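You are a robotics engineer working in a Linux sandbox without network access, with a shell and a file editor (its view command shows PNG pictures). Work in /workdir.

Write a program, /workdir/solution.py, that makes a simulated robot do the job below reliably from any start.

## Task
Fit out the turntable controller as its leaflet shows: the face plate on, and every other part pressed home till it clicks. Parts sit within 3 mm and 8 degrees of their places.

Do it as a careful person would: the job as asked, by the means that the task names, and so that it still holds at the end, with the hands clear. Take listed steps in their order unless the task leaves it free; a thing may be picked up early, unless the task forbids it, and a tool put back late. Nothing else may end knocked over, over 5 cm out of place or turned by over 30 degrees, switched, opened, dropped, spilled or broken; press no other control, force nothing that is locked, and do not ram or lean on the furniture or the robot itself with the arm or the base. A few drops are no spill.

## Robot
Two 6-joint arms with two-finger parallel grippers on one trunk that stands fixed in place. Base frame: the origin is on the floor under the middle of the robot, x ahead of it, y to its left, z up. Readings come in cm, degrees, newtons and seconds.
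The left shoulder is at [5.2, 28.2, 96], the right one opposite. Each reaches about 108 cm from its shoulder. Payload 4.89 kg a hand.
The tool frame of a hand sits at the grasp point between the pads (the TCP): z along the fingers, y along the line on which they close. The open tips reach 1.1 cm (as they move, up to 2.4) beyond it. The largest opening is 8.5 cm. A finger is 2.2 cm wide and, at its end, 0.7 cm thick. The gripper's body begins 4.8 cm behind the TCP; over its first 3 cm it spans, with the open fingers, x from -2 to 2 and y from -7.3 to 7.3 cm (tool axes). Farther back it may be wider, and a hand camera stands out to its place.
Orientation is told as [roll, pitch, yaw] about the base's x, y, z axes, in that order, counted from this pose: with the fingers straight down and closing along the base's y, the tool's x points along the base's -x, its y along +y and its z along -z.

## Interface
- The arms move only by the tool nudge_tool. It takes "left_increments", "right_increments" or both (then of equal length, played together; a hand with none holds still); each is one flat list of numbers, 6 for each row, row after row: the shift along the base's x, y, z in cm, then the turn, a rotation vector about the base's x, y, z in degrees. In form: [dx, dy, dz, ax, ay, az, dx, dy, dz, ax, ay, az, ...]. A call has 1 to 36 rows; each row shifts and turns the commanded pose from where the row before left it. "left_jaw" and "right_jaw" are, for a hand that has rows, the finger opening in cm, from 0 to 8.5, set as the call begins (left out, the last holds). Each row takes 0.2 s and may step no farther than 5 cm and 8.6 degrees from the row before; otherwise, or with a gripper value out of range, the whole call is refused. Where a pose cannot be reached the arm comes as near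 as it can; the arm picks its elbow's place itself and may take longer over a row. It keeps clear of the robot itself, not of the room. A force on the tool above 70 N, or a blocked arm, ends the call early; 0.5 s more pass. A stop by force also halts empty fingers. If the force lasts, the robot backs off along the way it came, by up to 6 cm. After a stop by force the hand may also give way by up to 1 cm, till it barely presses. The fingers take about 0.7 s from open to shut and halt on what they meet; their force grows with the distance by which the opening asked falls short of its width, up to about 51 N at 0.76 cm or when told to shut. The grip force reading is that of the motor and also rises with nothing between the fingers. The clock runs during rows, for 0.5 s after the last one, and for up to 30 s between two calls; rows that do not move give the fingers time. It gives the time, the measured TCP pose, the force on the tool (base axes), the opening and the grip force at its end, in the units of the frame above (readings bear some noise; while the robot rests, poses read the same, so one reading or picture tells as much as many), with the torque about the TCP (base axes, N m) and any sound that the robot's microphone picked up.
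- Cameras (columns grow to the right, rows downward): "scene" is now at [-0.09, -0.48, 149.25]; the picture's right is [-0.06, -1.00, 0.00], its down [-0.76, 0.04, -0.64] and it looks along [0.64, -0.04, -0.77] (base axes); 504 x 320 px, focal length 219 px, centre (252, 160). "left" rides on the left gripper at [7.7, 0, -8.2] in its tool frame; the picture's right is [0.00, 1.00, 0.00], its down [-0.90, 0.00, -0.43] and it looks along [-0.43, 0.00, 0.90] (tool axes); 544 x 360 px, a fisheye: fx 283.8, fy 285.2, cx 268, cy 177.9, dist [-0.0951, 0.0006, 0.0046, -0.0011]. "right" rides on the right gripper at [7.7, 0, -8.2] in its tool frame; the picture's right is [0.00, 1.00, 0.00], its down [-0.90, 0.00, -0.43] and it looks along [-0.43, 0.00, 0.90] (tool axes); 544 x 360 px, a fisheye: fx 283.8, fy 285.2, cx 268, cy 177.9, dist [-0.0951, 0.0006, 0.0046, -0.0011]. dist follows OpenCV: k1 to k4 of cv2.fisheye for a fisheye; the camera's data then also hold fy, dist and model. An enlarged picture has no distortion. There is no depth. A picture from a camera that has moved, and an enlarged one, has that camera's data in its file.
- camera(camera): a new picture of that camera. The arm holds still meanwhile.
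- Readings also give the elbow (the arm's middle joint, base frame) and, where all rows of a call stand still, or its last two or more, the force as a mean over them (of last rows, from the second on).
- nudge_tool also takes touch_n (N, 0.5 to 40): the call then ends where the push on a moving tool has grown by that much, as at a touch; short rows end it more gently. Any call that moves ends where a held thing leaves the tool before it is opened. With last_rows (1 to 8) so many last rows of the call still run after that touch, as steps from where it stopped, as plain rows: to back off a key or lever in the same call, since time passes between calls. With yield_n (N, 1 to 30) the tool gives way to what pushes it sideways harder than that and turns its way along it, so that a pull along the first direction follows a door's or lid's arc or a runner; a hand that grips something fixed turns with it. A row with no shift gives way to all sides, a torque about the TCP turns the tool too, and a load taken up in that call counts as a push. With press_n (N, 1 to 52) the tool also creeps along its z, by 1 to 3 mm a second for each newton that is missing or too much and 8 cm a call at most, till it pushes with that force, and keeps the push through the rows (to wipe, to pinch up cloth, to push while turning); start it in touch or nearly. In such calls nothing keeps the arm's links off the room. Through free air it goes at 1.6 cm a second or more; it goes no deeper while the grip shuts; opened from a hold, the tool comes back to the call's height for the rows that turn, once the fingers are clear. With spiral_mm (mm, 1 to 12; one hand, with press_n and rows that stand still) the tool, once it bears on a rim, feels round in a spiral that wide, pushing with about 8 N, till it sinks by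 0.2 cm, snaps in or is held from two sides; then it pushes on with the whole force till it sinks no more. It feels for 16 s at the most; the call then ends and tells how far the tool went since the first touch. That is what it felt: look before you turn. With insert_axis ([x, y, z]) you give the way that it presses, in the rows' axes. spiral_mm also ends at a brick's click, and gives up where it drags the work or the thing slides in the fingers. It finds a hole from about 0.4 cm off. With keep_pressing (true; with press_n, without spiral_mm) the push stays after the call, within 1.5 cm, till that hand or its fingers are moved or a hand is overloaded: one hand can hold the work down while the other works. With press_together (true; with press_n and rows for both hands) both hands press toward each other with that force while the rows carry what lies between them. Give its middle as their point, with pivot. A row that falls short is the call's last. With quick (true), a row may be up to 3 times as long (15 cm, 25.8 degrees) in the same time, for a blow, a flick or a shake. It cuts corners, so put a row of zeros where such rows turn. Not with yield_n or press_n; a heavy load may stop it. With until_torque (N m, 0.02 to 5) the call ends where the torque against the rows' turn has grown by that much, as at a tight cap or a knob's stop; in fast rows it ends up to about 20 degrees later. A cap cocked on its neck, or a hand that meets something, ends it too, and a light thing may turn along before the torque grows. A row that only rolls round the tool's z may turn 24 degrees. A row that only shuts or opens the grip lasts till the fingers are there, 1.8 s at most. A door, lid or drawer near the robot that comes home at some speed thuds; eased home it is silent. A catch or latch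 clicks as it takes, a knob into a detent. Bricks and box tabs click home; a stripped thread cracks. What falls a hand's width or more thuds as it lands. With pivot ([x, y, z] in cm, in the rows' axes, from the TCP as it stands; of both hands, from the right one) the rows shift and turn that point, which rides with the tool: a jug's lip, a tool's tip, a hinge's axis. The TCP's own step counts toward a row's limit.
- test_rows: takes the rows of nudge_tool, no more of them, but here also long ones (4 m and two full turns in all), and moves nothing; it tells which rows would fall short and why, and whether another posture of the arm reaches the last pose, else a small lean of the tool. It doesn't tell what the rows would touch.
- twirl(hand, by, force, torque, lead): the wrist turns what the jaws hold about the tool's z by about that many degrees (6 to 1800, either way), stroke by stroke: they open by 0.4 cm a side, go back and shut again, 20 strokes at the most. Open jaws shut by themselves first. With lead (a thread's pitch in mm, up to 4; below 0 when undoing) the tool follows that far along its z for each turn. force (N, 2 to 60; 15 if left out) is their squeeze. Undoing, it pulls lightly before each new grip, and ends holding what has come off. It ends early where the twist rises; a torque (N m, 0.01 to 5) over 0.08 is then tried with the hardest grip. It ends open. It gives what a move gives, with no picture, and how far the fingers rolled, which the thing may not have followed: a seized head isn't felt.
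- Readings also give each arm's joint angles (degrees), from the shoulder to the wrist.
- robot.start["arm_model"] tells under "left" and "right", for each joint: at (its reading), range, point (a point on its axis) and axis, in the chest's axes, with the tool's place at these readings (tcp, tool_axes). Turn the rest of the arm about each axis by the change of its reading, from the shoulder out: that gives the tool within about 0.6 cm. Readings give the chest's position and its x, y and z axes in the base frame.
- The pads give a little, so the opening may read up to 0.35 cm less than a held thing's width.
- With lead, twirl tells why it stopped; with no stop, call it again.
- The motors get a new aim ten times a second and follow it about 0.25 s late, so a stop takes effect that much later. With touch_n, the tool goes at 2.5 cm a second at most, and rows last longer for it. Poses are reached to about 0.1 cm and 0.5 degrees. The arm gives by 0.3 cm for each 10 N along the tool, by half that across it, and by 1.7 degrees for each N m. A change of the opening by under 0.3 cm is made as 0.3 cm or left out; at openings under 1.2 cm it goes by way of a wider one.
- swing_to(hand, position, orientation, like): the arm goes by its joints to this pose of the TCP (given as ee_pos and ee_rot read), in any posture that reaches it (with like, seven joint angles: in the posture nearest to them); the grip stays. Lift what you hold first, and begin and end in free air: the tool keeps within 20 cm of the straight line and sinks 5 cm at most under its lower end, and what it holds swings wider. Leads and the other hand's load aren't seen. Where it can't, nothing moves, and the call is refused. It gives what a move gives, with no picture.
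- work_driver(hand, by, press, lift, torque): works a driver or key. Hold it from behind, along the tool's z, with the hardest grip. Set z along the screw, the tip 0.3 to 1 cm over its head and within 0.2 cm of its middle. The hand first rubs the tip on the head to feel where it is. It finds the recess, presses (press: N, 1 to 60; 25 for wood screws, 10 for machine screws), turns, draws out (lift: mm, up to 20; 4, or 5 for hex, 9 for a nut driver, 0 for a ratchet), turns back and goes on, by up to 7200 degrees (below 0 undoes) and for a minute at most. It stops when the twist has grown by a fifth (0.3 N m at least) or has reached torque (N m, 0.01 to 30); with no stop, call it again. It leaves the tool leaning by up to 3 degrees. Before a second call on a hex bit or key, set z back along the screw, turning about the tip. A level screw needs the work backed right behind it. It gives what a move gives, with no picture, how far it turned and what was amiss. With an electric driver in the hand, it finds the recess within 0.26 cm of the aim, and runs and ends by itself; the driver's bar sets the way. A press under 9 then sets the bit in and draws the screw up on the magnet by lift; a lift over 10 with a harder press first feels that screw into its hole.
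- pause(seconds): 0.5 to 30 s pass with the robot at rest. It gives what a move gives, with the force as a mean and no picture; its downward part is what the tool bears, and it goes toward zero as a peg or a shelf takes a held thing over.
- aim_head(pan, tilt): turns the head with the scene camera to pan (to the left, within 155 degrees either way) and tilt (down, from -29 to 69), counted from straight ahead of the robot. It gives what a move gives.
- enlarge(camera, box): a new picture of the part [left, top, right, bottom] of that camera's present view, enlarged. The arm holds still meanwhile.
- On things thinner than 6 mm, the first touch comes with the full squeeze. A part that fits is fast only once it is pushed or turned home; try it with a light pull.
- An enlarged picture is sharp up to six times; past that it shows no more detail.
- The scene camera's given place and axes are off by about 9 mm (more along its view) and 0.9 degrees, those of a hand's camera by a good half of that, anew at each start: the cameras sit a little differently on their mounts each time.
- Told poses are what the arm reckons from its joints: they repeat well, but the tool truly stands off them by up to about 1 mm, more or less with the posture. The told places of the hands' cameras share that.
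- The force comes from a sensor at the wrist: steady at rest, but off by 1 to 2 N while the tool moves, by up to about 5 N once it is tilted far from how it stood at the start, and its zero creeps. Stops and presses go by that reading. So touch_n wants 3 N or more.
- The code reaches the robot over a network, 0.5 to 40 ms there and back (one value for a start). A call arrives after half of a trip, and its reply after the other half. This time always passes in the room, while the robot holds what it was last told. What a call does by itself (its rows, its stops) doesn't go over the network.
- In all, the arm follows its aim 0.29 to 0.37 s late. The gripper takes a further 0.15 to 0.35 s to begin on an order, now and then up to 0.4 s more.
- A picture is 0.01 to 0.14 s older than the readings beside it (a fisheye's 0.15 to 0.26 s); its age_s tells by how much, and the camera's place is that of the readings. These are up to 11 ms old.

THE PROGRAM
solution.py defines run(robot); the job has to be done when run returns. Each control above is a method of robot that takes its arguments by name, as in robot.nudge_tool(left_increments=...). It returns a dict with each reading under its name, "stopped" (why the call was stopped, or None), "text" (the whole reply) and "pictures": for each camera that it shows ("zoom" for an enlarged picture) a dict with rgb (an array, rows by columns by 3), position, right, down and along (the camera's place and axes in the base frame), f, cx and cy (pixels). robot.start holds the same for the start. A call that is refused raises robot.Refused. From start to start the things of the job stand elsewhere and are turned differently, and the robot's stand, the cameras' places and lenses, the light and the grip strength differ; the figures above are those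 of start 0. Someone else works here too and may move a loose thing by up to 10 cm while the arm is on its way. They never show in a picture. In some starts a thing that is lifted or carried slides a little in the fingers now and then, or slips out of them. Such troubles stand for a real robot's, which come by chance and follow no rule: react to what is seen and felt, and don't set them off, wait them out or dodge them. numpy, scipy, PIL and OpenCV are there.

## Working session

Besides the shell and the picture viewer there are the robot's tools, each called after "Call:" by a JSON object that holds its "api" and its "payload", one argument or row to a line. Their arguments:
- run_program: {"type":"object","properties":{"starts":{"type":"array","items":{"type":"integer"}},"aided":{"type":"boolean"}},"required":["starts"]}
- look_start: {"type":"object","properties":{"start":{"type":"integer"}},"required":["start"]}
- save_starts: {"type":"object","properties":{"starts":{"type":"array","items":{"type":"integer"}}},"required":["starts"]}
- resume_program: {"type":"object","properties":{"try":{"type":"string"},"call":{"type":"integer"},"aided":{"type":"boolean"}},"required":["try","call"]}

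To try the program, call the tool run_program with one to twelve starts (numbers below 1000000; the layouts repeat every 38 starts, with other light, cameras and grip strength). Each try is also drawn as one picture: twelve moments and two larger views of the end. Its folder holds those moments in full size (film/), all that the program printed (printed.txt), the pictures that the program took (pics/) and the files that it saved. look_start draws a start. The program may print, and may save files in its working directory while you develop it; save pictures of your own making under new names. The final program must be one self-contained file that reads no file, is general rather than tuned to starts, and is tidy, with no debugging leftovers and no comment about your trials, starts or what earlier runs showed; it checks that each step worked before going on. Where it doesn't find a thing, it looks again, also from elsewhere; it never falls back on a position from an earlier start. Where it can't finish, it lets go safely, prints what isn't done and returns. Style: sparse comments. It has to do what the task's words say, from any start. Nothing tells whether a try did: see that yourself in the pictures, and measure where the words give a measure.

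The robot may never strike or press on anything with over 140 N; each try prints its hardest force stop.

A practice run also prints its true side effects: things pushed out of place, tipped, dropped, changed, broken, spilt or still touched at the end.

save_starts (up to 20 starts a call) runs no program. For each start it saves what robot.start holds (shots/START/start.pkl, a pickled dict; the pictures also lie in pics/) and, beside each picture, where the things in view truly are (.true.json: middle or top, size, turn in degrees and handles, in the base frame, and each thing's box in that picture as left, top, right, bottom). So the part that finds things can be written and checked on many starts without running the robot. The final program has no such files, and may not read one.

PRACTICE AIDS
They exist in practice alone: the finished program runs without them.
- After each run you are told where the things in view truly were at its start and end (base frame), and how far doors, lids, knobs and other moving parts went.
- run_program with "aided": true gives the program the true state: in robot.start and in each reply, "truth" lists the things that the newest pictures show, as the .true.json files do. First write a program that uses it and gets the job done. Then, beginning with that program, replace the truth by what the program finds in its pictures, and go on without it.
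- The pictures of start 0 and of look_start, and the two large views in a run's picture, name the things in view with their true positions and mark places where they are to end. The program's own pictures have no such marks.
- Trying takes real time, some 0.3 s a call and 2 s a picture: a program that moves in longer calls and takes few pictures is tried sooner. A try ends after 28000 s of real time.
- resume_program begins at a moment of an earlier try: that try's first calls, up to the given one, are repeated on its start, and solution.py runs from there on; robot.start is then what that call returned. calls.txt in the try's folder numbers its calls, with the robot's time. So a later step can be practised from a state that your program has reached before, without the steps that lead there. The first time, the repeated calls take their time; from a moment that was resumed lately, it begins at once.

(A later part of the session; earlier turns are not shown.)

```bash
cd /workdir; cat src/a_head.py src/b_shape.py src/d_models.py src/k_bench.py
```

```text
"""Fits out the turntable controller: finds each part, stands it up, and presses it home."""
import copy
import heapq
import re

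import cv2
import numpy as np
from scipy.optimize import least_squares
from scipy.spatial.transform import Rotation

X, Y, Z = np.eye(3)


# ---------------------------------------------------------------- poses

def unit(v):
    v = np.asarray(v, float)
    return v / np.maximum(np.linalg.norm(v, axis=-1, keepdims=True), 1e-12)


def turn(axis, degrees):
    return cv2.Rodrigues(unit(axis) * np.radians(degrees))[0]


def pose(R=None, p=(0, 0, 0)):
    T = np.eye(4)
    T[:3, :3] = np.eye(3) if R is None else R
    T[:3, 3] = p
    return T


def inverse(T):
    return pose(T[:3, :3].T, -T[:3, :3].T @ T[:3, 3])


def carry(T, points):
    return np.asarray(points, float) @ T[:3, :3].T + T[:3, 3]


def shifted(T, by):
    return pose(T[:3, :3], T[:3, 3] + by)


def turn_between(A, B):
    """Rotation vector, in degrees about the base's axes, from pose A to pose B."""
    return Rotation.from_matrix(B[:3, :3] @ A[:3, :3].T).as_rotvec(degrees=True)


def angle(a, b):
    return np.degrees(np.arccos(np.clip(unit(a) @ unit(b), -1, 1)))


def swing(a, b):
    """The least rotation that takes direction a to direction b."""
    axis = np.cross(a, b)
    if np.linalg.norm(axis) < 1e-9:
        axis = np.cross(a, X if abs(unit(a)[0]) < 0.9 else Y)
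    return turn(axis, angle(a, b))


def heading(T):
    return np.degrees(np.arctan2(T[1, 0], T[0, 0]))


def spaced(a, b, step):
    n = max(1, int(round(abs(b - a) / step)))
    return a + (b - a) * (np.arange(n) + 0.5) / n


# ---------------------------------------------------------------- shapes

class Shape:
    """Edge samples to match in pictures, and convex solids that hide what lies behind them.

    A sample holds a point, its tangent, the normals of its two faces, the edge's rounding,
    and whether it also shows as a crease when both faces are in view.
    """

    def __init__(self, step=0.2):
        self.step = step
        self.rows = np.zeros((0, 14))
        self.solids = []
        self.corners = []

    def add(self, points, tangent, a, b, rounding=0.0, crease=True):
        n = len(points)
        columns = [np.broadcast_to(v, (n, 3)) for v in (points, tangent, a, b)]
        self.rows = np.vstack([self.rows, np.hstack(columns + [np.tile([rounding, crease], (n, 1))])])
        return self

    def line(self, p, q, a, b=None, rounding=0.0, crease=True):
        p, q = np.array(p, float), np.array(q, float)
        length = np.linalg.norm(q - p)
        points = p + np.outer(spaced(0, length, self.step), unit(q - p))
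        return self.add(points, unit(q - p), a, a if b is None else b, rounding, crease)

    def frame(self, middle, size, a, b=None, rounding=0.0):
        """A level rectangle; its face normals are given as (outward, upward)."""
        b = a if b is None else b
        for out, along in ((X, Y), (-X, Y), (Y, X), (-Y, X)):
            mid = np.array(middle) + out * (np.abs(out[:2]) @ size / 2 - rounding)
            half = along * (along[:2] @ size / 2 - rounding)
            self.line(mid - half, mid + half, unit(a[0] * out + a[1] * Z), unit(b[0] * out + b[1] * Z), rounding)
        return self

    def ring(self, middle, radius, a, b=None, rounding=0.0, crease=True):
        """A level circle; its face normals are given as (outward, upward)."""
        b = a if b is None else b
        t = spaced(0, 2 * np.pi, min(0.4, self.step / radius))
        out = np.stack([np.cos(t), np.sin(t), 0 * t], 1)
        return self.add(np.array(middle) + (radius - rounding) * out, np.cross(Z, out),
                        unit(a[0] * out + a[1] * Z), unit(b[0] * out + b[1] * Z), rounding, crease)

    def block(self, xy, size, low, high, rounding=0.0, under=True):
        x, y = xy
        self.frame((x, y, high - rounding), size, (1, 0), (0, 1), rounding)
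        if under:
            self.frame((x, y, low + rounding), size, (1, 0), (0, -1), rounding)
        for i in (-1, 1):
            for j in (-1, 1):
                c = (x + i * (size[0] / 2 - rounding), y + j * (size[1] / 2 - rounding))
                self.line((*c, low + rounding), (*c, high - rounding), i * X, j * Y, rounding)
        return self.solid_box((x, y, (low + high) / 2), (*size, high - low), rounding / 2)

    def rod(self, xy, radius, low, high, rounding=0.0):
        """The two side outlines of an upright cylinder."""
        axis = np.array([(*xy, z) for z in spaced(low + rounding, high - rounding, self.step)])
        for side in (Z, -Z):
            self.add(axis, side, 0 * Z, 0 * Z, radius)
        t = np.arange(16) * np.pi / 8
        out = np.stack([np.cos(t), np.sin(t), 0 * t], 1)
        reach = out[:, :2] @ xy + 0.97 * radius - rounding / 2 - 0.02
        caps = [[0, 0, 1, high - rounding / 2 - 0.02], [0, 0, -1, -low - rounding / 2 - 0.02]]
        self.solids.append(np.vstack([np.column_stack([out, reach]), caps]))
        self.corners.append(np.vstack([radius * out + (*xy, z) for z in (low, high)]))
        return self

    def solid_box(self, middle, size, shrink=0.0):
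        normals = np.vstack([np.eye(3), -np.eye(3)])
        half = np.array(size) / 2
        self.solids.append(np.column_stack([normals, normals @ middle + np.tile(half, 2) - shrink - 0.02]))
        self.corners.append(middle + half * np.array([(i, j, k) for i in (-1, 1) for j in (-1, 1) for k in (-1, 1)]))
        return self

    def placed(self, T):
        """The solids as they stand at pose T."""
        return [np.column_stack([s[:, :3] @ T[:3, :3].T, s[:, 3] + s[:, :3] @ T[:3, :3].T @ T[:3, 3]])
                for s in self.solids]

    def joined(self, other, T):
        """This shape with another one at pose T."""
        both, rows = Shape(), other.rows.copy()
        rows[:, :12] = (rows[:, :12].reshape(-1, 3) @ T[:3, :3].T).reshape(-1, 12)
        rows[:, :3] += T[:3, 3]
        both.rows, both.solids = np.vstack([self.rows, rows]), self.solids + other.placed(T)
        return both

    def outline(self, eye):
        """The edges that face an eye at this point: rows, points, tangents, and which are contours."""
        P, T, A, B = (self.rows[:, i:i + 3] for i in (0, 3, 6, 9))
        rounding, crease = self.rows[:, 12], self.rows[:, 13] > 0
        ray = unit(P - eye)
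        a, b = -(A * ray).sum(1), -(B * ray).sum(1)
        round_side = ~A.any(1)
        contour = ((a > 0) != (b > 0)) | round_side
        across = unit(np.cross(T, ray))
        across[(across * (A + B)).sum(1) < 0] *= -1
        points = P + rounding[:, None] * np.where(contour[:, None], across, unit(A + B))
        keep = (contour | (crease & (np.minimum(a, b) > 0.05))) & (np.abs((T * ray).sum(1)) < 0.95)
        rows = np.flatnonzero(keep)
        rows = rows[~hidden(points[rows], eye, self.solids)]
        return rows, points[rows], across[rows], contour[rows]


def hidden(points, eye, solids):
    """Which points have one of the solids between them and the eye."""
    out = np.zeros(len(points), bool)
    ray = eye - points
    for s in solids:
        slope = ray @ s[:, :3].T
        slope[np.abs(slope) < 1e-9] = 1e-9
        t = (s[:, 3] - points @ s[:, :3].T) / slope
        enter = np.where(slope < 0, t, 0).max(1)
        leave = np.where(slope > 0, t, 1).min(1)
        out |= np.maximum(enter, 0) < np.minimum(leave, 1)
    return out


# ---------------------------------------------------------------- the kit, in cm

PCB, RIM, SHOULDER = 2.8, 3.6, 4.55
BORES = {"relay": ((-7.4, 4.6), (2.46, 1.82)), "fuse 1": ((2.2, 4.6), (2.26, 0.91)),
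         "fuse 2": ((6.8, 4.6), (2.26, 0.91)), "short": ((-7.4, 0.4), (1.58, 1.06)),
         "long": ((-2.2, 0.4), (3.10, 1.06)), "timer": ((5.0, 0.4), (4.26, 1.16))}
CAP_RING, SHAFTS, LAMP = (-2.6, 4.6), ((-6.2, -4.6), (-0.4, -4.6)), (6.2, -4.6)


def chassis_shape():
    s = Shape(0.35)
    s.frame((0, 0, PCB - 0.31), (21, 14.4), (1, 0), (0, 1), 0.15)
    s.rows[:, 13] = 0
    s.frame((0, 0, PCB), (20.4, 13.8), (1, 0), (0, 1))
    s.solid_box((0, 0, PCB / 2), (21, 14.4, PCB), 0.3)
    s.step = 0.2
    for (x, y), bore in BORES.values():
        outer = np.add(bore, 0.64)
        s.frame((x, y, RIM), outer, (1, 0), (0, 1))
        s.frame((x, y, RIM - 0.1), bore, (0, 1))
        s.solid_box((x, y, (PCB + RIM - 0.1) / 2), (*outer, RIM - 0.1 - PCB))
    s.ring((*CAP_RING, RIM), 1.535, (1, 0), (0, 1)).ring((*CAP_RING, RIM), 1.26, (0, 1))
    s.solid_box((*CAP_RING, PCB + 0.35), (2.6, 2.6, 0.7))
    for xy in SHAFTS + (LAMP,):
        s.ring((*xy, SHOULDER), 0.94, (1, 0), (0, 1)).rod(xy, 0.94, PCB, SHOULDER)
    for xy in SHAFTS:
        s.ring((*xy, 6.05), 0.3, (1, 0), (1, 1), crease=False).rod(xy, 0.3, 4.95, 6.05)
        s.rod(xy, 0.46, SHOULDER, 4.95)
    return s.ring((*LAMP, 5.55), 0.52, (1, 0), (1, 1)).rod(LAMP, 0.52, SHOULDER, 5.55)


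CHASSIS = chassis_shape()


class Kind:
    """A kind of part. Its frame has the origin under its foot and z up, as it sits when fitted."""

    def __init__(self, colour, shape, size, grip, round=False):
        self.colour, self.shape, self.size = colour, shape, np.array(size, float)
        self.grip, self.round = grip, round
        self.middle = np.array([0, 0, size[2] / 2])
        self.corners = np.vstack(shape.corners)
        self.radius = np.linalg.norm(self.corners - self.middle, axis=1).max()


def plug_in(colour, size, foot):
    s = Shape(0.15).block((0, 0), size[:2], 0.82, size[2], 0.05)
    s.frame((0, 0, 0), np.subtract(foot, 0.16), (1, -0.4), (0, -1))
    for i in (-1, 1):
        for j in (-1, 1):
            xy = (i * foot[0] / 2, j * foot[1] / 2)
            s.line((*xy, 0.2), (*xy, 0.8), i * X, j * Y)
    s.solid_box((0, 0, 0.45), (*foot, 0.9), 0.07)
    return Kind(colour, s, size, (0.85, size[2]))


def capacitor():
    s = Shape(0.15).rod((0, 0), 1.24, 0, 3.9, 0.15)
    s.ring((0, 0, 3.74), 1.24, (1, 0), (0, 1), 0.16, False).ring((0, 0, 3.9), 0.99, (0, 1))
    s.ring((0, 0, 0), 1.12, (1, -1), (0, -1)).ring((0, 0, 0.15), 1.24, (1, 0), (1, -1), crease=False)
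    return Kind("purple", s, (2.48, 2.48, 3.9), (0.9, 3.75), True)


def knob():
    s = Shape(0.12).rod((0, 0), 1.08, 0, 1.2).rod((0, 0), 1.01, 1.1, 1.6, 0.15)
    s.ring((0, 0, 1.44), 1.01, (1, 0), (0, 1), 0.16, False).ring((0, 0, 1.6), 0.76, (0, 1))
    s.ring((0, 0, 0), 1.08, (1, 0), (0, -1))
    return Kind("black", s, (2.18, 2.18, 1.6), (0, 1.25), True)


def lens():
    s = Shape(0.12).rod((0, 0), 0.84, 0, 0.95).ring((0, 0, 0), 0.84, (1, 0), (0, -1))
    for a in np.radians(np.arange(5, 90, 10)):
        normals = [(np.cos(b) / 0.84, np.sin(b) / 0.68) for b in (a - 0.087, a + 0.087)]
        s.ring((0, 0, 0.95 + 0.68 * np.sin(a)), 0.84 * np.cos(a), *normals, crease=False)
    s.corners.append(s.rows[s.rows[:, 2] > 1.1, :3][::3])
    return Kind("red", s, (1.68, 1.68, 1.62), (0, 1.05), True)


def face_plate():
    s = Shape(0.3).frame((0, 0, 1.5), (19.2, 4), (1, 0), (0, 1)).solid_box((0, 0, 0.75), (19.2, 4, 1.5))
    for j in (-1, 1):
        s.line((-9.6, 2 * j, 0), (9.6, 2 * j, 0), j * Y)
    s.step = 0.1
    for (x, _), radius in zip(SHAFTS + (LAMP,), (0.48, 0.48, 0.545)):
        s.ring((x, 0, 1.5), radius, (0, 1))
    return Kind("white", s, (19.2, 4, 1.5), (0, 1.5))


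KINDS = {"relay": plug_in("orange", (2.8, 2.2, 4.2), (2.4, 1.76)),
         "capacitor": capacitor(),
         "fuse carrier": plug_in("black", (2.6, 1.2, 2.4), (2.2, 0.84)),
         "short plug": plug_in("green", (1.72, 1.3, 2.39), (1.52, 1.0)),
         "long plug": plug_in("green", (3.22, 1.3, 2.39), (3.04, 1.0)),
         "timer": plug_in("blue", (4.6, 1.5, 3.0), (4.2, 1.1)),
         "face plate": face_plate(), "knob": knob(), "lens": lens()}

# ---------------------------------------------------------------- the bench

BENCH_HEIGHT = 75.0
HEADROOM, CARRYING_HEADROOM, MARGIN = 8.0, 1.0, 1.2
DETOURS = [(lift, 0) for lift in (0, 1, 2, 3, 4.5, 6, 9)] + [(5, 8), (16, 0), (12, 14), (10, -10), (22, 8), (22, 22), (20, -14)]


class GiveUp(Exception):
    pass


class Part:
    """A part: at first a coloured patch, after a close look a kind with a pose."""

    def __init__(self, colour, point, name=None, T=None):
        self.colour, self.point, self.name, self.T = colour, point, name, T
        self.shifts = 0

    @property
    def kind(self):
        return KINDS[self.name]

    def put(self, T):
        self.T, self.point = T, carry(T, self.kind.middle)

    def boxes(self):
        return part_boxes(self.kind, self.T) if self.name else box(self.point, (3, 3, 3.6))


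class Bench:
    """Where things are, and how the hands get about and look at them."""

    def __init__(self, robot):
        self.robot = robot
        self.hands = [Hand(robot, "right"), Hand(robot, "left")]
        self.hand = None
        self.board = self.chassis = self.leaflet = None
        self.assembly = CHASSIS
        self.fitted, self.loose, self.cloth = [], [], np.zeros((0, 15))
        self.rays = {}
        self.stations, self.record = [], {}

    @property
    def level(self):
        return self.board[2, 3]

    def ground(self):
        return np.vstack([between((-150, -60, -30), (150, 150, -BOARD_SIZE[2]), self.board),
                          box((0, 0, -5), (*BOARD_SIZE[:2], 10), self.board)])

    def standing(self):
        """What stands on the table and has to be kept clear of; beyond the board's ends nothing is known."""
        boxes = [between((side * 51, y, 0), (side * 120, 70, top), self.board)
                 for side in (-1, 1) for y, top in ((-20, 9), (12, 27))]
        boxes.append(between((-51, 17, 0), (51, 60, 27), self.board) if self.leaflet is None
                     else leaflet_boxes(self.leaflet))
        if self.chassis is not None:
            boxes += [chassis_boxes(self.chassis)] + [moved(part.boxes(), self.chassis) for part in self.fitted]
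        return np.vstack(boxes)

    def clutter(self, but=None):
        return np.vstack([self.cloth] + [part.boxes() for part in self.loose if part is not but])

    def airspace(self, low=False):
        """What a travelling hand has to stay out of."""
        top = CARRYING_HEADROOM if low else HEADROOM
        return np.vstack([self.standing(), self.clutter(), between((-150, -60, -30), (150, 150, top), self.board)])

    def on_chassis(self, point, margin=0.0):
        return (np.abs(carry(inverse(self.chassis), point)[:2]) < np.add((10.5, 7.2), margin)).all()

    def screens(self):
        """The solids that can hide a loose part."""
        solids = [] if self.leaflet is None else as_solids(leaflet_boxes(self.leaflet))
        return solids + ([] if self.chassis is None else self.assembly.placed(self.chassis))

    # -- getting about

    def routes(self, hand, start, goal):
        """Clear ways between two poses in free air, the shortest first. A load is carried low and slowly."""
        room, opening, step = (self.airspace(True), None, 1.6) if hand.load else (self.airspace(), OPEN, 4)

        def gap(T):
            return clearance(hand.boxes(T, opening), room)[0] if Posture(hand.side, T).ok else -9

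        need = min(MARGIN, max(gap(start), -0.5), gap(goal)) - 0.3
        top = max(start[2, 3], goal[2, 3])
        ways = [[pose(T[:3, :3], (*(T[:2, 3] + inward * unit(hand.base[:2] - T[:2, 3])), top + lift))
                 for T in (start, goal)] for lift, inward in DETOURS]
        for way in [[]] + ways:
            stops = [start] + way + [goal]
            poses = [T for a, b in zip(stops, stops[1:]) for T in glide(hand.side, a, b, step)]
            if need > -1 and all(gap(T) >= need for T in poses):
                yield poses

    def over(self, hand, T, opening=None):
        """Pose T, raised till the hand is free to travel."""
        lifts = np.outer(np.arange(0, 14, 0.2), Z)
        gaps = clearance(hand.boxes(T, opening), self.airspace(bool(hand.load)), lifts, MARGIN)
        return shifted(T, lifts[gaps.argmax()])

    def travel(self, hand, goal, jaw=None):
        """Brings a hand to a pose in free air; tells whether it got there."""
        up = self.over(hand, hand.T)
        if up[2, 3] - hand.T[2, 3] > 0.3 and not hand.slide(up):
            return False
        routes = zip(range(4), self.routes(hand, hand.T, goal))
        poses = next((poses for _, poses in routes if hand.can(poses)), None)
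        if poses is None or not hand.send(rows_along(hand.T, poses) + [STILL] * 3, jaw):
            return False
        return np.linalg.norm(hand.T[:3, 3] - goal[:3, 3]) < 1 and np.linalg.norm(turn_between(hand.T, goal)) < 4

    def rest_pose(self, hand):
        for yaw in np.array([15, 45, 75]) * np.sign(hand.base[1]):
            T = pose(upright(yaw), hand.base + turn(Z, yaw) @ (40, 0, 18))
            if self.board is None or (np.abs(carry(inverse(self.board), T[:3, 3])[:2]) > (43, 30)).any():
                break
        return T

    def park(self, hand):
        goal = self.rest_pose(hand)
        if not hand.parked and np.linalg.norm(goal - hand.T) > 1 and not self.travel(hand, goal):
            self.withdraw(hand)
        hand.parked = True

    def withdraw(self, hand):
        """Straight up and back to the rest pose, with no need of a map."""
        goal = self.rest_pose(hand)
        back = 0.2 * (goal[:3, 3] - hand.T[:3, 3]) * (1, 1, 0)
        low = shifted(hand.T, np.clip(goal[2, 3] - hand.T[2, 3], 0, 8) * Z)
        high = pose(hand.T[:3, :3], (*(hand.T[:3, 3] + back)[:2], goal[2, 3]))
        hand.send(rows_along(hand.T, [low, high] + glide(hand.side, high, goal)))

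    def use(self, hand):
        """Makes this the working hand, with the other one out of its way."""
        for other in self.hands:
            if other is not hand:
                self.park(other)
        self.hand = hand
        if not hand.calibrated and self.chassis is not None:
            hand.calibrated = True
            self.calibrate(hand)

    # -- looking

    def viewpoints(self, hand, point, radius, distance):
        for yaw in range(0, 360, 30):
            for lean in (35, 22, 8, -8, -24):
                R = upright(yaw, lean)
                for off in (20, 5, -10) if radius < distance / 4 else (9,):
                    ray = R @ CAMERA[:3, :3] @ turn(X, off) @ Z
                    T = pose(R, point - distance * ray - R @ CAMERA[:3, 3])
                    arm = Posture(hand.side, T)
                    if arm.ok and angle(ray, -Z) < 52:
                        yield T, ray, arm.wrist

    def look(self, point, radius, distance, dislike, hands=None):
        """A view of a point from the reachable pose that dislike(pose, ray) rates lowest, or None."""
        choices = []
        for hand in hands or self.hands:
            now = Posture(hand.side, hand.T).wrist
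            extra = 0 if hand is self.hand else 25 + 0.1 * np.linalg.norm(point - hand.base)
            choices += [(dislike(T, ray) + 0.1 * np.linalg.norm(wrist - now) + extra, hand, T, ray)
                        for T, ray, wrist in self.viewpoints(hand, point, radius, distance)]
        room, screens, refused = self.airspace(), self.screens(), {hand: [] for hand in self.hands}
        corners = point + 0.25 * radius * np.array([Z, X, -X, Y, -Y]) * (1, 1, 0)
        for _, hand, T, ray in sorted(choices, key=lambda choice: choice[0]):
            wrist = carry(T, -HAND * Z)
            if len(refused[hand]) > 5 or any(np.linalg.norm(wrist - other) < 7 for other in refused[hand]):
                continue
            if clearance(hand.boxes(T, OPEN), room)[0] < 0.8:
                continue
            if radius < 10 and hidden(corners, point - distance * ray, screens).mean() > 0.3:
                continue
            self.use(hand)
            if self.travel(hand, T, None if hand.load else OPEN):
                view = hand.photo(point, radius)
                if radius > 10:
                    view.cast = hand.cast = colour_cast(view, self.board)
                return view
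            refused[hand].append(wrist)
        return None

    def overview(self, x, y, hands=None):
        """A wide view of a place on the board, from a direction unlike the earlier ones."""
        rays = self.rays.setdefault((x, y), [])
        view = self.look(carry(self.board, (x, y, 0)), 20, 42, fresh(rays, 14, 25), hands)
        if view:
            rays.append(view.T[:3, 2])
        return view

    def find_board(self):
        best = board_in_scene(self.robot.start["pictures"]["scene"], BENCH_HEIGHT)
        for hand in self.hands:
            self.withdraw(hand)
        for pan in (None, 0, -35, 35, -70, 70):
            if best[0] < (4 if pan is None else 25):
                break
            if pan is not None:
                self.robot.aim_head(pan=pan, tilt=52)
            picture = self.robot.camera(camera="scene")["pictures"]["scene"]
            best = min(best, board_in_scene(picture, BENCH_HEIGHT), key=lambda fit: fit[0])
        if best[0] > 35:
            raise GiveUp("the work board was not found")
        self.board = facing_away(best[1])

    def find_chassis(self, hands=None):
        for x, y in ((0, 0), (0, 0), (-14, 0), (14, 0), (0, 8), (0, -8)):
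            view = self.overview(x, y, hands)
            found = view and find_chassis(self.assembly, [view], self.board)
            if found is not None:
                self.chassis = pose(turn(Z, heading(found)), found[:3, 3])
                return
        raise GiveUp("the chassis was not found")

    def calibrate(self, hand):
        """Finds how the hand's camera sits on its mount, by looking at the chassis from several sides."""
        for _ in range(3):
            poses, views = [], []

            def dislike(T, ray):
                spin = min([np.linalg.norm(turn_between(T, U)) for U in poses] + [90])
                lean = min([angle(T[:3, 2], U[:3, 2]) for U in poses] + [40])
                return max(angle(ray, -Z), 35) - 0.4 * spin - lean

            for _ in range(4):
                view = self.look(carry(self.chassis, PCB * Z), 11, 27, dislike, [hand])
                if view:
                    poses.append(hand.T)
                    views.append(view)
            correction, chassis, misfit = calibration(self.assembly, views, self.chassis)
            if misfit < 0.04:
                hand.correction, self.chassis = correction, pose(turn(Z, heading(chassis)), chassis[:3, 3])
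                self.board[2, 3] = chassis[2, 3]
                return
            self.find_chassis([hand])

    def survey(self, wide=False):
        """Maps the board, the leaflet and the cloth, and notes every patch that may be a loose part."""
        end = 29 if wide else 22
        views = [self.overview(x, y) for x, y in ((-end, -4), (-end, 14), (0, 14), (0, -4), (end, -4), (end, 14))]
        views = [view for view in views if view]
        self.board = find_board(views, self.board)
        leaflet = find_leaflet(views, self.board)
        self.leaflet = self.leaflet if leaflet is None else leaflet
        for view in views:
            view.blockers += self.screens()
        self.cloth = cloth_boxes(views, self.board)
        known, self.loose = [part for part in self.loose if part.name], []
        for colour, point, T in sightings(views, self.board, end + 21):
            same = [p for p in known if p.colour == colour and np.linalg.norm(p.point - point) < 1.2]
            self.loose.append(same[0] if same else Part(colour, point, T=T))
            known = [p for p in known if p not in same[:1]]

    def review(self):
        """Views of the chassis from the same three stations each time; brings its pose up to date."""
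        for _ in range(3):
            middle, views, rays = carry(self.chassis, RIM * Z), {}, []
            for n, (hand, T) in enumerate(self.stations):
                self.use(hand)
                if self.travel(hand, T, OPEN):
                    views[n] = hand.photo(middle, 12)
            while len(self.stations) < 3 and len(rays) < 4:
                view = self.look(middle, 12, 27, fresh(rays, 24, 48), [hand for hand, _ in self.stations[:1]])
                rays.append(unit(middle - view.eye) if view else Z)
                if view:
                    views[len(self.stations)] = view
                    self.stations.append((view.hand, view.hand.T))
            T, support = firm_match(self.assembly, self.chassis, list(views.values()), 0.3, CHASSIS_GIVE, 0.5)
            if support > 0.42:
                self.chassis = pose(turn(Z, heading(T)), T[:3, 3])
                for view in views.values():
                    view.chassis = match(self.assembly, T, [view], (0.08, 0.04), (0.2, 0.5))[0]
                    view.blockers += self.assembly.placed(self.chassis)
                return views
            self.find_chassis()
            self.stations, self.record = [], {}
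        raise GiveUp("the chassis cannot be seen well")

    def search_chassis(self, name, views, guesses):
        """Finds a part that has fallen on the chassis, by what has changed there since the last record."""
        for n in views.keys() & self.record.keys():
            views[n].news = changes(self.record[n], views[n])
        views = [view for view in views.values() if view.news is not None]
        point = fallen_at(KINDS[name].colour, views, self.chassis)
        if point is None:
            return False
        part = Part(KINDS[name].colour, point)
        self.loose.insert(0, part)
        if name != "face plate" and point[2] < self.level + PCB:
            return self.inspect(part)
        views += self.close_ups(point, KINDS[name].radius)
        readings = read_part([name], views, point, (self.level + PCB * (name != "face plate"), self.level + 5.2), guesses)
        if not readings:
            self.loose.pop(0)
            return False
        part.name = name
        part.put(readings[0][2])
        return True

    def close_ups(self, point, size):
        rays = []
        for _ in range(3):
            view = self.look(point, size + 2.5, 22 if size < 5 else 28, fresh(rays, 15, 45))
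            if view:
                rays.append(unit(point - view.eye))
                view.news = np.zeros(view.rgb.shape[:2], np.uint8)
                view.blockers += self.screens()
                yield view

    def inspect(self, part):
        """Looks closely at a part till its kind and pose are plain. If it isn't there, it is struck off."""
        names = [name for name in KINDS if KINDS[name].colour == part.colour]
        plate = part.colour == "white"
        views, rays, readings, sure = [], [], [], False
        while len(rays) < 4 and not sure:
            view = self.look(part.point, *((12.5, 28) if plate else (4.5, 22)), fresh(rays, 15, 45))
            if view is None:
                break
            rays.append(unit(part.point - view.eye))
            if not plate:
                outline = outline_near(view, part.colour, part.point, 2.0)
                if outline is None and len(rays) > len(views) + 1:
                    break
                if outline is None:
                    continue
                if not views:
                    part.point = view.on_level(cv2.convexHull(outline)[:, 0].mean(0), part.point[2])
            views.append(view)
            if len(views) > 1:
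                levels = (self.level - BOARD_SIZE[2], self.level)
                readings = read_plate(views, part.T) if plate else read_part(names, views, part.point, levels)
                sure = bool(readings) and readings[0][0] > 0.25 and lead(readings) > (0.02 if plate else 0.1)
        if readings and readings[0][0] > (0.4 if plate else 0.03):
            part.name = readings[0][1]
            part.put(readings[0][2])
            self.loose = [p for p in self.loose if p is part or p.colour != part.colour
                          or np.linalg.norm(p.point - part.point) > 0.8 * part.kind.radius]
            return True
        self.loose.remove(part)
        return False


def fresh(rays, slant, spread):
    """Rates a first view by how steep it is, later ones by how far they are from the earlier rays."""
    def dislike(_, ray):
        if not rays:
            return 1.5 * max(angle(ray, -Z), slant)
        return -1.5 * min(spread, *(angle(ray, other) for other in rays)) + max(angle(ray, -Z) - spread, 0) / 2
    return dislike


def lead(readings):
    """By how much the best reading beats the best one that tells another story."""
    score, name, T = readings[0]
    rivals = [s for s, other, U in readings[1:]
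              if other != name or name == "face plate" or apart(KINDS[name], T[:3, :3], U[:3, :3]) > 20]
    return score - max(rivals, default=-1)
```

```bash
cd /workdir; cat src/l_plan.py src/f_room.py src/j_hand.py
```

```text
# ---------------------------------------------------------------- planning a grasp

SHIFTS = np.array([(u, 0, s) for u in np.arange(-1.2, 1.21, 0.15) for s in np.arange(-0.6, 2.41, 0.1)])
LET_GO = 0.7


class Grip:
    """One way of turning the hand to a part, with all the places where the fingers could then sit."""

    def __init__(self, kind, R, width):
        self.R, self.width = R, width
        ends = abs(R[2, 1]) > 0.5
        middle = kind.middle if ends else np.mean(kind.grip) * Z
        half = np.minimum(kind.size / 2, 1.6)
        if ends:
            face = [(x, y, 0) for x in spaced(-half[0], half[0], 0.15) for y in spaced(-half[1], half[1], 0.15)]
            points, cell = 0.7 * np.array(face), 0.008
        elif kind.round:
            points, cell = np.outer(spaced(*kind.grip, 0.05), Z) - middle, 0.065
        else:
            way = np.abs(np.cross(R[:, 1], Z))
            face = [a * way + z * Z for a in spaced(-half @ way, half @ way, 0.15) for z in spaced(*kind.grip, 0.15)]
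            points, cell = np.array(face) - middle, 0.0225
        on_pad = (points @ R)[None] - SHIFTS[:, None]
        area = cell * ((np.abs(on_pad[..., 0]) < 1.0) & (on_pad[..., 2] < -0.03)).sum(1)
        useful = (area > 0.3) & (SHIFTS[:, 2] - ((kind.corners - middle) @ R[:, 2]).min() < 4.2)
        self.shifts = SHIFTS[useful]
        self.cost = 25 / np.minimum(area[useful], 3.5) + 3 * np.abs(self.shifts[:, 0])
        self.G = pose(R, middle - tip_reach(width) * R[:, 2])

    def at(self, i):
        """The tool's pose in the part's frame."""
        return self.G @ pose(p=self.shifts[i])

    def gaps(self, boxes, T, room, enough):
        """For each place of the fingers, how far these boxes of the tool stay from the room with the part at T."""
        tool = T @ self.G
        return clearance(moved(boxes, tool), room, self.shifts @ tool[:3, :3].T, enough)

    def fingers(self, margin):
        return np.vstack([finger_boxes(self.width)[::4], finger_boxes(self.width + margin)])


def grips(kind, up, steepest=66):
    """The grips on a part that come from above; up is the base's z in the part's frame."""
    closings = [X, -X, Y, -Y]
    if kind.round:
        first = unit(np.cross(Z, up)) if abs(up[2]) < 0.99 else X
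        closings = [turn(Z, a) @ first for a in range(0, 360, 15)]
    for y in closings + [Z, -Z]:
        width = kind.size[np.abs(y).argmax()]
        if abs(y @ up) < 0.75 and width < 7:
            for a in np.arange(0, 360, 7.5):
                z = turn(y, a) @ (X if abs(y[2]) > 0.5 else -Z)
                if angle(z, -up) < steepest:
                    yield np.column_stack([np.cross(y, z), y, z]), width


def sides(closing):
    """The sides that a part can be laid on while the fingers close along this line."""
    ways = [X, Y] if abs(closing[2]) > 0.5 else [np.cross(closing, Z)]
    return ways + [-way for way in ways]


def tight(gap, least, easy, weight):
    """The cost of a narrow gap."""
    return np.where(gap < least, np.inf, weight * np.clip((easy - gap) / (easy - least), 0, 1) ** 2)


def way_out(T):
    """The steepest way up that doesn't drag the fingers across what lies between them."""
    return unit(Z - T[2, 1] * T[:3, 1])


class Move:
    """A hand takes a part by a grasp, with its fingers open by gape, and brings it to a goal pose."""

    def __init__(self, hand, grasp, width, gape, goal, seated):
        self.hand, self.grasp, self.width, self.gape = hand, grasp, width, gape
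        self.goal, self.seated = goal, seated


class Planner:
    """Finds the move that brings a part to its seat, or else to a better position on the board."""

    def __init__(self, bench, part, seat, shunned):
        self.bench, self.part, self.kind, self.seat, self.shunned = bench, part, part.kind, seat, shunned
        self.room = np.vstack([bench.ground(), bench.standing()])
        self.clutter = bench.clutter(part)
        self.up = part.T[2, :3]
        self.turns = list(grips(self.kind, self.up))
        self.taken, self.refused = {}, {hand: [] for hand in bench.hands}

    def best(self):
        """The cheapest move that the arm can make. Each stage is worked out only when its turn may have come."""
        def stage(penalty, moves, *arguments):
            yield penalty + 20, None
            yield from ((penalty + max(cost, 20), move) for cost, move in moves(*arguments))

        stands, detour = self.up[2] > 0.9, 130 + 120 * self.part.shifts
        stages = [stage(0, self.to_seat, 0, 16), stage(20, self.to_seat, 16, 39),
                  stage(detour if stands else 50, self.to_board, [Z]),
                  stage(detour + 60 * stands, self.to_board, None), stage(detour + 80, self.to_board, [-Z])]
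        moves = heapq.merge(*stages, key=lambda entry: entry[0])
        return next((move for _, move in moves if move and self.feasible(move)), None)

    def taking(self, n):
        """A grip, and for each place of the fingers the cost of taking the part so and the opening for that."""
        if n not in self.taken:
            grip, T = Grip(self.kind, *self.turns[n]), self.part.T
            cost, gape = np.full(len(grip.shifts), np.inf), 0
            tool = T @ grip.G
            if len(cost) and any(Posture(hand.side, tool).ok for hand in self.bench.hands):
                base = grip.cost + tight(grip.gaps(HAND_BODY, T, self.room, 2), 0.5, 2, 15)
                base += tight(grip.gaps(HAND_BODY, T, self.clutter, 1), -2, 0.6, 150)
                base += 0.15 * angle(tool[:3, 2], -Z) + 25 * abs(tool[2, 1])
                base += sum(60 for R in self.shunned if np.linalg.norm(R - tool[:3, :3]) < 0.5)
                costs = [base + extra + tight(grip.gaps(grip.fingers(margin), T, self.room, 0.5), 0.04, 0.35, 14)
                         + tight(grip.gaps(grip.fingers(margin), T, self.clutter, 0.6), -1.2, 0.5, 250)
                         for margin, extra in ((1.7, 0), (0.8, 10))]
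                cost, gape = np.minimum(*costs), grip.width + np.where(costs[0] <= costs[1], 1.7, 0.8)
            self.taken[n] = grip, cost, gape
        return self.taken[n]

    def reaching(self, hand, T):
        """The cost of a hand's posture at pose T."""
        arm = Posture(hand.side, T)
        if not arm.ok or not Posture(hand.side, shifted(T, 9 * Z)).ok:
            return np.inf
        return 0.3 * max(abs(arm.wrist[2]) - 140, 0) + max(28 - arm.stretch, arm.stretch - 78, 0)

    def hands_for(self, grasp):
        tool = self.part.T @ grasp
        for hand in self.bench.hands:
            cost = self.reaching(hand, tool)
            if cost < np.inf and clearance(body_boxes(hand.side, tool), self.room)[0] > 0.45:
                yield hand, cost + 12 * (hand is not self.bench.hand), Posture(hand.side, tool).wrist

    def to_seat(self, least, most):
        spins = range(0, 360, 15) if self.kind.round else (0,) if self.part.name == "face plate" else (0, 180)
        options, known = [], {}
        for n, (R, _) in enumerate(self.turns):
            lean = angle(R[:, 2], -Z)
            if not least <= lean < most or abs(R[2, 1]) > 0.5 or self.taking(n)[1].min(initial=np.inf) == np.inf:
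                continue
            grip, taking, gape = self.taking(n)
            for goal in (self.seat @ pose(turn(Z, spin)) for spin in spins):
                key = tuple(np.round((goal @ grip.G)[:3].ravel(), 2) + 0.0)
                if key not in known:
                    known[key] = (tight(grip.gaps(grip.fingers(LET_GO), goal, self.room, 0.6), 0.1, 0.45, 20)
                                  + tight(grip.gaps(HAND_BODY, goal, self.room, 2), 0.5, 2, 15))
                cost = taking + known[key] + 1.2 * lean if len(known[key]) == len(taking) else taking + np.inf
                i = cost.argmin()
                if cost[i] < np.inf:
                    options.append((cost[i], grip.at(i), grip.width, gape[i], goal))
        moves, best = [], np.inf
        for cost, grasp, width, gape, goal in sorted(options, key=lambda option: option[0]):
            if len(moves) > 40 and cost > best + 15:
                break
            for hand, effort, wrist in self.hands_for(grasp):
                effort += self.reaching(hand, goal @ grasp)
                effort += 0.02 * np.linalg.norm(wrist - Posture(hand.side, goal @ grasp).wrist)
                effort += 0.01 * np.linalg.norm(wrist - Posture(hand.side, hand.T).wrist)
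                if effort < np.inf:
                    moves.append((cost + effort, Move(hand, grasp, width, gape, goal, True)))
                    best = min(best, cost + effort)
        return sorted(moves, key=lambda entry: entry[0])

    def to_board(self, ups):
        """Moves that set the part down on a free spot, with one of these directions upward, or else on its side."""
        floor, options = box((0, 0, -5), (200, 200, 10)), []
        for n, (R, _) in enumerate(self.turns):
            for up in ups or sides(R[:, 1]):
                lean = angle(R[:, 2], -up)
                if lean > 66 or self.taking(n)[1].min(initial=np.inf) == np.inf:
                    continue
                grip, taking, gape = self.taking(n)
                rest = pose(swing(up, Z))
                rest[:3, 3] = -carry(rest, self.kind.middle) * (1, 1, 0) - lowest(self.kind, rest) * Z
                squat = carry(rest, self.kind.corners)[:, 2].max() < min(self.kind.size[:2]) * 1.3
                cost = taking + 0.15 * lean + tight(grip.gaps(HAND_BODY, rest, floor, 2), 0.5, 2, 15)
                cost += tight(grip.gaps(grip.fingers(0)[:6], rest, floor, 0.5), -0.35 if squat else 0.03, 0.3, 22)
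                i = cost.argmin()
                if cost[i] < np.inf:
                    options += [(cost[i] + effort, hand, grip.at(i), grip.width, gape[i], rest, wrist)
                                for hand, effort, wrist in self.hands_for(grip.at(i))]
        spots = self.free_spots() if options else []
        for cost, hand, grasp, width, gape, rest, wrist in sorted(options, key=lambda option: option[0])[:25]:
            goals = []
            for dislike, spot in spots:
                for goal in (pose(turn(Z, yaw), spot) @ rest for yaw in range(0, 360, 20)):
                    arm = Posture(hand.side, goal @ grasp)
                    if arm.ok:
                        goals.append((dislike + 0.03 * np.linalg.norm(arm.wrist - wrist), goal))
            goals = (goal for _, goal in sorted(goals, key=lambda entry: entry[0]))
            goals = (goal for goal in goals if self.roomy(hand, goal @ grasp, width + 2) and self.can_go_on(goal))
            for _, goal in zip(range(2), goals):
                yield cost, Move(hand, grasp, width, gape, goal, False)

    def spare_place(self, move, origin):
        """Where to stand a part that would not go in."""
        goals = (pose(move.goal[:3, :3], spot) for _, spot in self.free_spots())
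        return next((T for T in goals if self.roomy(move.hand, T @ move.grasp, move.width + 2)), origin)

    def roomy(self, hand, T, opening):
        if self.reaching(hand, T) > 4:
            return False
        boxes = hand.boxes(T, opening)
        return clearance(boxes, self.clutter)[0] > 0.6 and clearance(boxes, self.room[2:])[0] > 1.2

    def can_go_on(self, goal):
        """Whether a part that is laid on its side there could next be taken from its top end, to be stood up."""
        if abs(goal[2, 2]) > 0.5:
            return True
        R = upright(np.degrees(np.arctan2(-goal[1, 2], -goal[0, 2])), -35)
        T = pose(R, carry(goal, self.kind.middle) - 2 * R[:, 2])
        return any(self.roomy(hand, T, self.kind.size[0] + 2) for hand in self.bench.hands)

    def free_spots(self):
        """Places on the board with room round them, and how ill each would serve."""
        bench = self.bench
        spots = carry(bench.board, [(x, y, 0) for x in range(-27, 28, 2) for y in range(-11, 12, 2)])
        others = np.vstack([bench.standing(), self.clutter])
        room = clearance(box((0, 0, 1.5), (0.1, 0.1, 1)), others, spots, 9) - self.kind.radius
        base = min((hand.base for hand in bench.hands), key=lambda base: np.linalg.norm(base - self.seat[:3, 3]))
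        far = np.linalg.norm((spots - base)[:, :2], axis=1)
        dislike = -3 * np.minimum(room, 5) + 0.5 * np.maximum(np.maximum(far - 82, 38 - far), 0)
        dislike += 0.08 * (np.linalg.norm(spots - self.part.point, axis=1) + np.linalg.norm(spots - self.seat[:3, 3], axis=1))
        chosen = []
        for i in np.argsort(dislike):
            if room[i] > 1.5 and len(chosen) < 14 and all(np.linalg.norm(spots[i] - s) > 4.5 for _, s in chosen):
                chosen.append((dislike[i], spots[i]))
        return chosen

    def feasible(self, move):
        """Whether the arm stays clear on its way down to both ends, and can go from one to the other."""
        bench, hand = self.bench, move.hand
        take, put = self.part.T @ move.grasp, move.goal @ move.grasp
        ends, refused = np.stack([take, put])[:, :3, :3], self.refused[hand]
        if len(refused) > 12 or any(np.linalg.norm(ends - other) < 0.5 for other in refused):
            return False
        rise = np.array([1.2, 3, 5.5])[:, None]
        for T, opening, way in ((take, move.gape, way_out(take)), (put, move.width + LET_GO, Z)):
            if clearance(body_boxes(hand.side, T), self.room, np.vstack([0 * Z, rise * way])).min() < 0.45:
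                return False
            if clearance(moved(finger_boxes(opening), T), self.room, rise * way).min() < 0.05:
                return False
        above = [bench.over(hand, T, OPEN) for T in (take, shifted(put, 4 * Z))]
        across = next(bench.routes(hand, *above), None)
        there = next(bench.routes(hand, bench.over(hand, hand.T), above[0]), None)
        if across is None or there is None:
            return False
        bench.use(hand)
        there = next(bench.routes(hand, bench.over(hand, hand.T), above[0]), there)
        if hand.can(there + [take] * 3 + above[:1] * 3 + across + [put]):
            return True
        refused.append(ends)
        return False

# ---------------------------------------------------------------- keeping clear

def box(middle, size, T=np.eye(4)):
    """A box as one row: its middle, half sizes and axes, for a frame at pose T."""
    return np.concatenate([carry(T, middle), np.array(size) / 2, T[:3, :3].T.ravel()])[None]


def between(low, high, T=np.eye(4)):
    return box(np.add(low, high) / 2, np.abs(np.subtract(high, low)), T)


def moved(boxes, T):
    axes = boxes[:, 6:].reshape(-1, 3, 3) @ T[:3, :3].T
    return np.hstack([carry(T, boxes[:, :3]), boxes[:, 3:6], axes.reshape(-1, 9)])


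def as_solids(boxes):
    axes = boxes[:, 6:].reshape(-1, 3, 3)
    return [np.column_stack([np.vstack([a, -a]), np.concatenate([a @ b[:3], -a @ b[:3]]) + np.tile(b[3:6], 2)])
            for a, b in zip(axes, boxes)]


def clearance(A, B, shifts=np.zeros((1, 3)), enough=3.0):
    """The least gap between boxes A and boxes B, for each shift of A; negative where they overlap."""
    a, b = A[:, 6:].reshape(-1, 3, 3), B[:, 6:].reshape(-1, 3, 3)
    span_a = (np.abs(a) * A[:, 3:6, None]).sum(1) + np.ptp(shifts, axis=0) / 2 + enough
    span_b = (np.abs(b) * B[:, 3:6, None]).sum(1)
    apart = A[:, None, :3] + (shifts.min(0) + shifts.max(0)) / 2 - B[None, :, :3]
    i, j = np.nonzero((np.abs(apart) < span_a[:, None] + span_b[None]).all(2))
    if not len(i):
        return np.full(len(shifts), enough)
    a, b = a[i], b[j]
    axes = np.concatenate([a, b, np.cross(a[:, :, None], b[:, None]).reshape(-1, 9, 3)], 1)
    length = np.linalg.norm(axes, axis=2)
    axes = axes / np.maximum(length, 0.05)[..., None]
    radius = (np.abs(axes @ a.transpose(0, 2, 1)) * A[i, None, 3:6]).sum(2)
    radius += (np.abs(axes @ b.transpose(0, 2, 1)) * B[j, None, 3:6]).sum(2) + 99 * (length < 0.05)
    offset = axes @ (A[i, :3] - B[j, :3])[..., None] + axes @ shifts.T
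    return np.minimum((np.abs(offset) - radius[..., None]).max(1).min(0), enough)


def finger_boxes(opening):
    y, tip = opening / 2, tip_reach(opening)
    return np.vstack([between((-x, side * (y + inner), tip - top), (x, side * (y + outer), tip - end))
                      for side in (-1, 1) for x, inner, outer, top, end in (
                          (1.1, 0, 0.68, 3.75, 0), (0.75, 0.6, 1.35, 4, 0.55),
                          (1.95, 0.1, 1.45, 7.5, 3.85), (1.4, 1, 3.4, 7.5, 4.4))])


HAND_BODY = np.vstack([between((-2, -7.5, -10.3), (2, 7.5, -4.8)), between((-3.8, -3.8, -19), (3.8, 3.8, -8.8)),
                       between((-5.9, -1.8, -12.7), (-3.4, 1.8, -8.4)), between((3.7, -1, -13.2), (7, 1, -10.5)),
                       box((0, 0, -1.9), (2.9, 2.9, 3.3), CAMERA), between((-4.5, -4.5, -30), (4.5, 4.5, -19))])


def beam(p, q, width):
    return box((0, 0, 0), (width, width, np.linalg.norm(q - p) + width), pose(swing(Z, unit(q - p)), (p + q) / 2))


def body_boxes(side, T):
    """All of a hand at pose T but its fingers, with the wrist and the forearm."""
    arm = Posture(side, T)
    bend = arm.knuckle + SIDE * arm.across
    return np.vstack([moved(HAND_BODY, T), beam(bend, arm.centre, 9), beam(arm.knuckle, bend, 9),
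                      beam(arm.elbow, arm.knuckle, 9)])


def part_boxes(kind, T):
    if not kind.round:
        return box(kind.middle, kind.size, T)
    size = kind.size * (1, 0.42, 1)
    return np.vstack([box(kind.middle, size, T @ pose(turn(Z, a))) for a in (0, 45, 90, 135)])


def chassis_boxes(T):
    boxes = [box((0, 0, PCB / 2), (21, 14.4, PCB), T), box((*CAP_RING, PCB), (2.9, 2.9, 1.6), T)]
    boxes += [box((*xy, PCB), (*np.add(bore, 0.64), 1.6), T) for xy, bore in BORES.values()]
    boxes += [box((*xy, PCB), (1.8, 1.8, 3.5), T) for xy in SHAFTS + (LAMP,)]
    boxes += [box((*xy, 5), (0.7, 0.7, 2.3), T) for xy in SHAFTS] + [box((*LAMP, 5), (1, 1, 1.3), T)]
    return np.vstack(boxes)


BOARD_SIZE = (62.0, 30.0, 0.9)
SHEET = pose(turn(X, -27), (0, -9.65, 0))


def leaflet_boxes(T):
    return np.vstack([between((-21, 0, 0), (21, 6, 29.8), T @ SHEET), between((-21, -3, 0), (21, 9.7, 13), T)])


# ---------------------------------------------------------------- working a hand

STILL = np.zeros(6)


class Slipped(Exception):
    """What a hand held has left its fingers."""


class Hand:
    """One arm with its gripper and camera."""

    def __init__(self, robot, side):
        self.robot, self.side = robot, side
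        self.base = BASE * (1, -1 if side == "left" else 1, 1)
        self.lens = robot.start["pictures"][side]
        self.correction, self.cast = np.eye(4), np.zeros(2)
        self.calibrated = self.parked = False
        self.load = None
        self.clicks = 0
        self.read(robot.start)

    def read(self, reply):
        R = Rotation.from_euler("xyz", reply[self.side + "_ee_rot"], degrees=True).as_matrix()
        self.T = pose(R @ DOWN, reply[self.side + "_ee_pos"])
        self.opening = reply[self.side + "_opening"]
        self.stopped = reply.get("stopped")
        self.clicks += bool(re.search("heard:.*(snap|click)", reply.get("text", "")))

    def send(self, rows, jaw=None, **options):
        """Plays rows; tells whether they ran to their end."""
        self.parked = False
        if jaw is not None:
            options[self.side + "_jaw"] = float(np.clip(jaw, 0, OPEN))
        for i in range(0, len(rows), 36):
            options[self.side + "_increments"] = np.ravel(rows[i:i + 36]).tolist()
            self.read(self.robot.nudge_tool(**options))
            if self.load and (self.opening < 0.6 or "left the tool" in str(self.stopped)):
                raise Slipped
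            if self.stopped:
                return False
        return True

    def can(self, poses):
        """Asks the robot whether the arm can follow these poses."""
        stops = [self.T] + poses[len(poses) % 3:-1:3][-34:] + poses[-1:]
        rows = [[*(B[:3, 3] - A[:3, 3]), *turn_between(A, B)] for A, B in zip(stops, stops[1:])]
        try:
            return "short" not in self.robot.test_rows(**{self.side + "_increments": np.ravel(rows).tolist()})["text"]
        except self.robot.Refused:
            return True

    def slide(self, T, step=3.0, rest=0, **options):
        """Goes to T in a straight line, in rows of about so many cm."""
        row = np.concatenate([T[:3, 3] - self.T[:3, 3], turn_between(self.T, T)])
        n = int(max(np.linalg.norm(row[:3]) / step, np.linalg.norm(row[3:]) / 5)) + 1
        return self.send([row / n] * n + [STILL] * rest, **options)

    def settle(self, T, within):
        """Works off what the arm is short of pose T, sideways and in its turn."""
        for _ in range(3):
            if np.linalg.norm((T - self.T)[:2, 3]) < within and np.linalg.norm(turn_between(self.T, T)) < 1.2:
                break
            self.slide(T, 1.0, rest=1)

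    def grip(self, opening):
        self.send([STILL] * 5, jaw=opening)

    def bear(self, force, **options):
        """Pushes down with this force; gives how far the hand sank."""
        height = self.T[2, 3]
        self.send([STILL] * (6 if 3 < force < 50 else 9), press_n=force, insert_axis=[0, 0, -1], **options)
        return height - self.T[2, 3]

    def press(self, forces, rim=np.inf):
        """Pushes down, harder step by step, till there is a click, and eases off.

        A load that sticks above the height rim feels round for its hole.
        Tells whether it clicked; None if it found no hole.
        """
        clicks, lost = self.clicks, False
        for n, force in enumerate(forces):
            sticks = self.bear(force) < 0.08 and self.T[2, 3] > rim
            if n == 1 and sticks and self.clicks == clicks:
                lost = self.bear(force, spiral_mm=4) < 0.12 and "sank" not in str(self.stopped)
            if lost or self.clicks > clicks:
                break
        self.bear(3)
        return self.clicks > clicks or (None if lost else False)

    def boxes(self, T, opening=None):
        """The room that the hand takes at pose T, with what it holds."""
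        boxes = [body_boxes(self.side, T), moved(finger_boxes(self.opening if opening is None else opening), T)]
        return np.vstack(boxes + ([part_boxes(self.load.kind, T @ self.load.T)] if self.load else []))

    def photo(self, point, radius, blockers=()):
        """An enlarged picture of so many cm round a point."""
        q, lens = carry(inverse(self.T @ CAMERA @ self.correction), point), self.lens
        off = np.arctan2(np.hypot(*q[:2]), q[2])
        off *= np.polyval([*lens["dist"][::-1], 1], off ** 2)
        middle = (lens["cx"], lens["cy"]) + off * unit(q[:2]) * (lens["f"], lens["fy"])
        half, size = lens["f"] * np.arctan2(radius, np.linalg.norm(q)), np.array(lens["rgb"].shape[1::-1])
        middle = np.clip(middle, 0.3 * half, size - 0.3 * half)
        corners = np.concatenate([np.maximum(middle - half, 0), np.minimum(middle + half, size)])
        picture = self.robot.enlarge(camera=self.side, box=corners.tolist())["pictures"]["zoom"]
        own = as_solids(moved(np.vstack([finger_boxes(self.opening), HAND_BODY[:1]]), self.T))
        view = View(picture, self.correction, own + list(blockers), self.cast)
        view.hand = self
        return view
```

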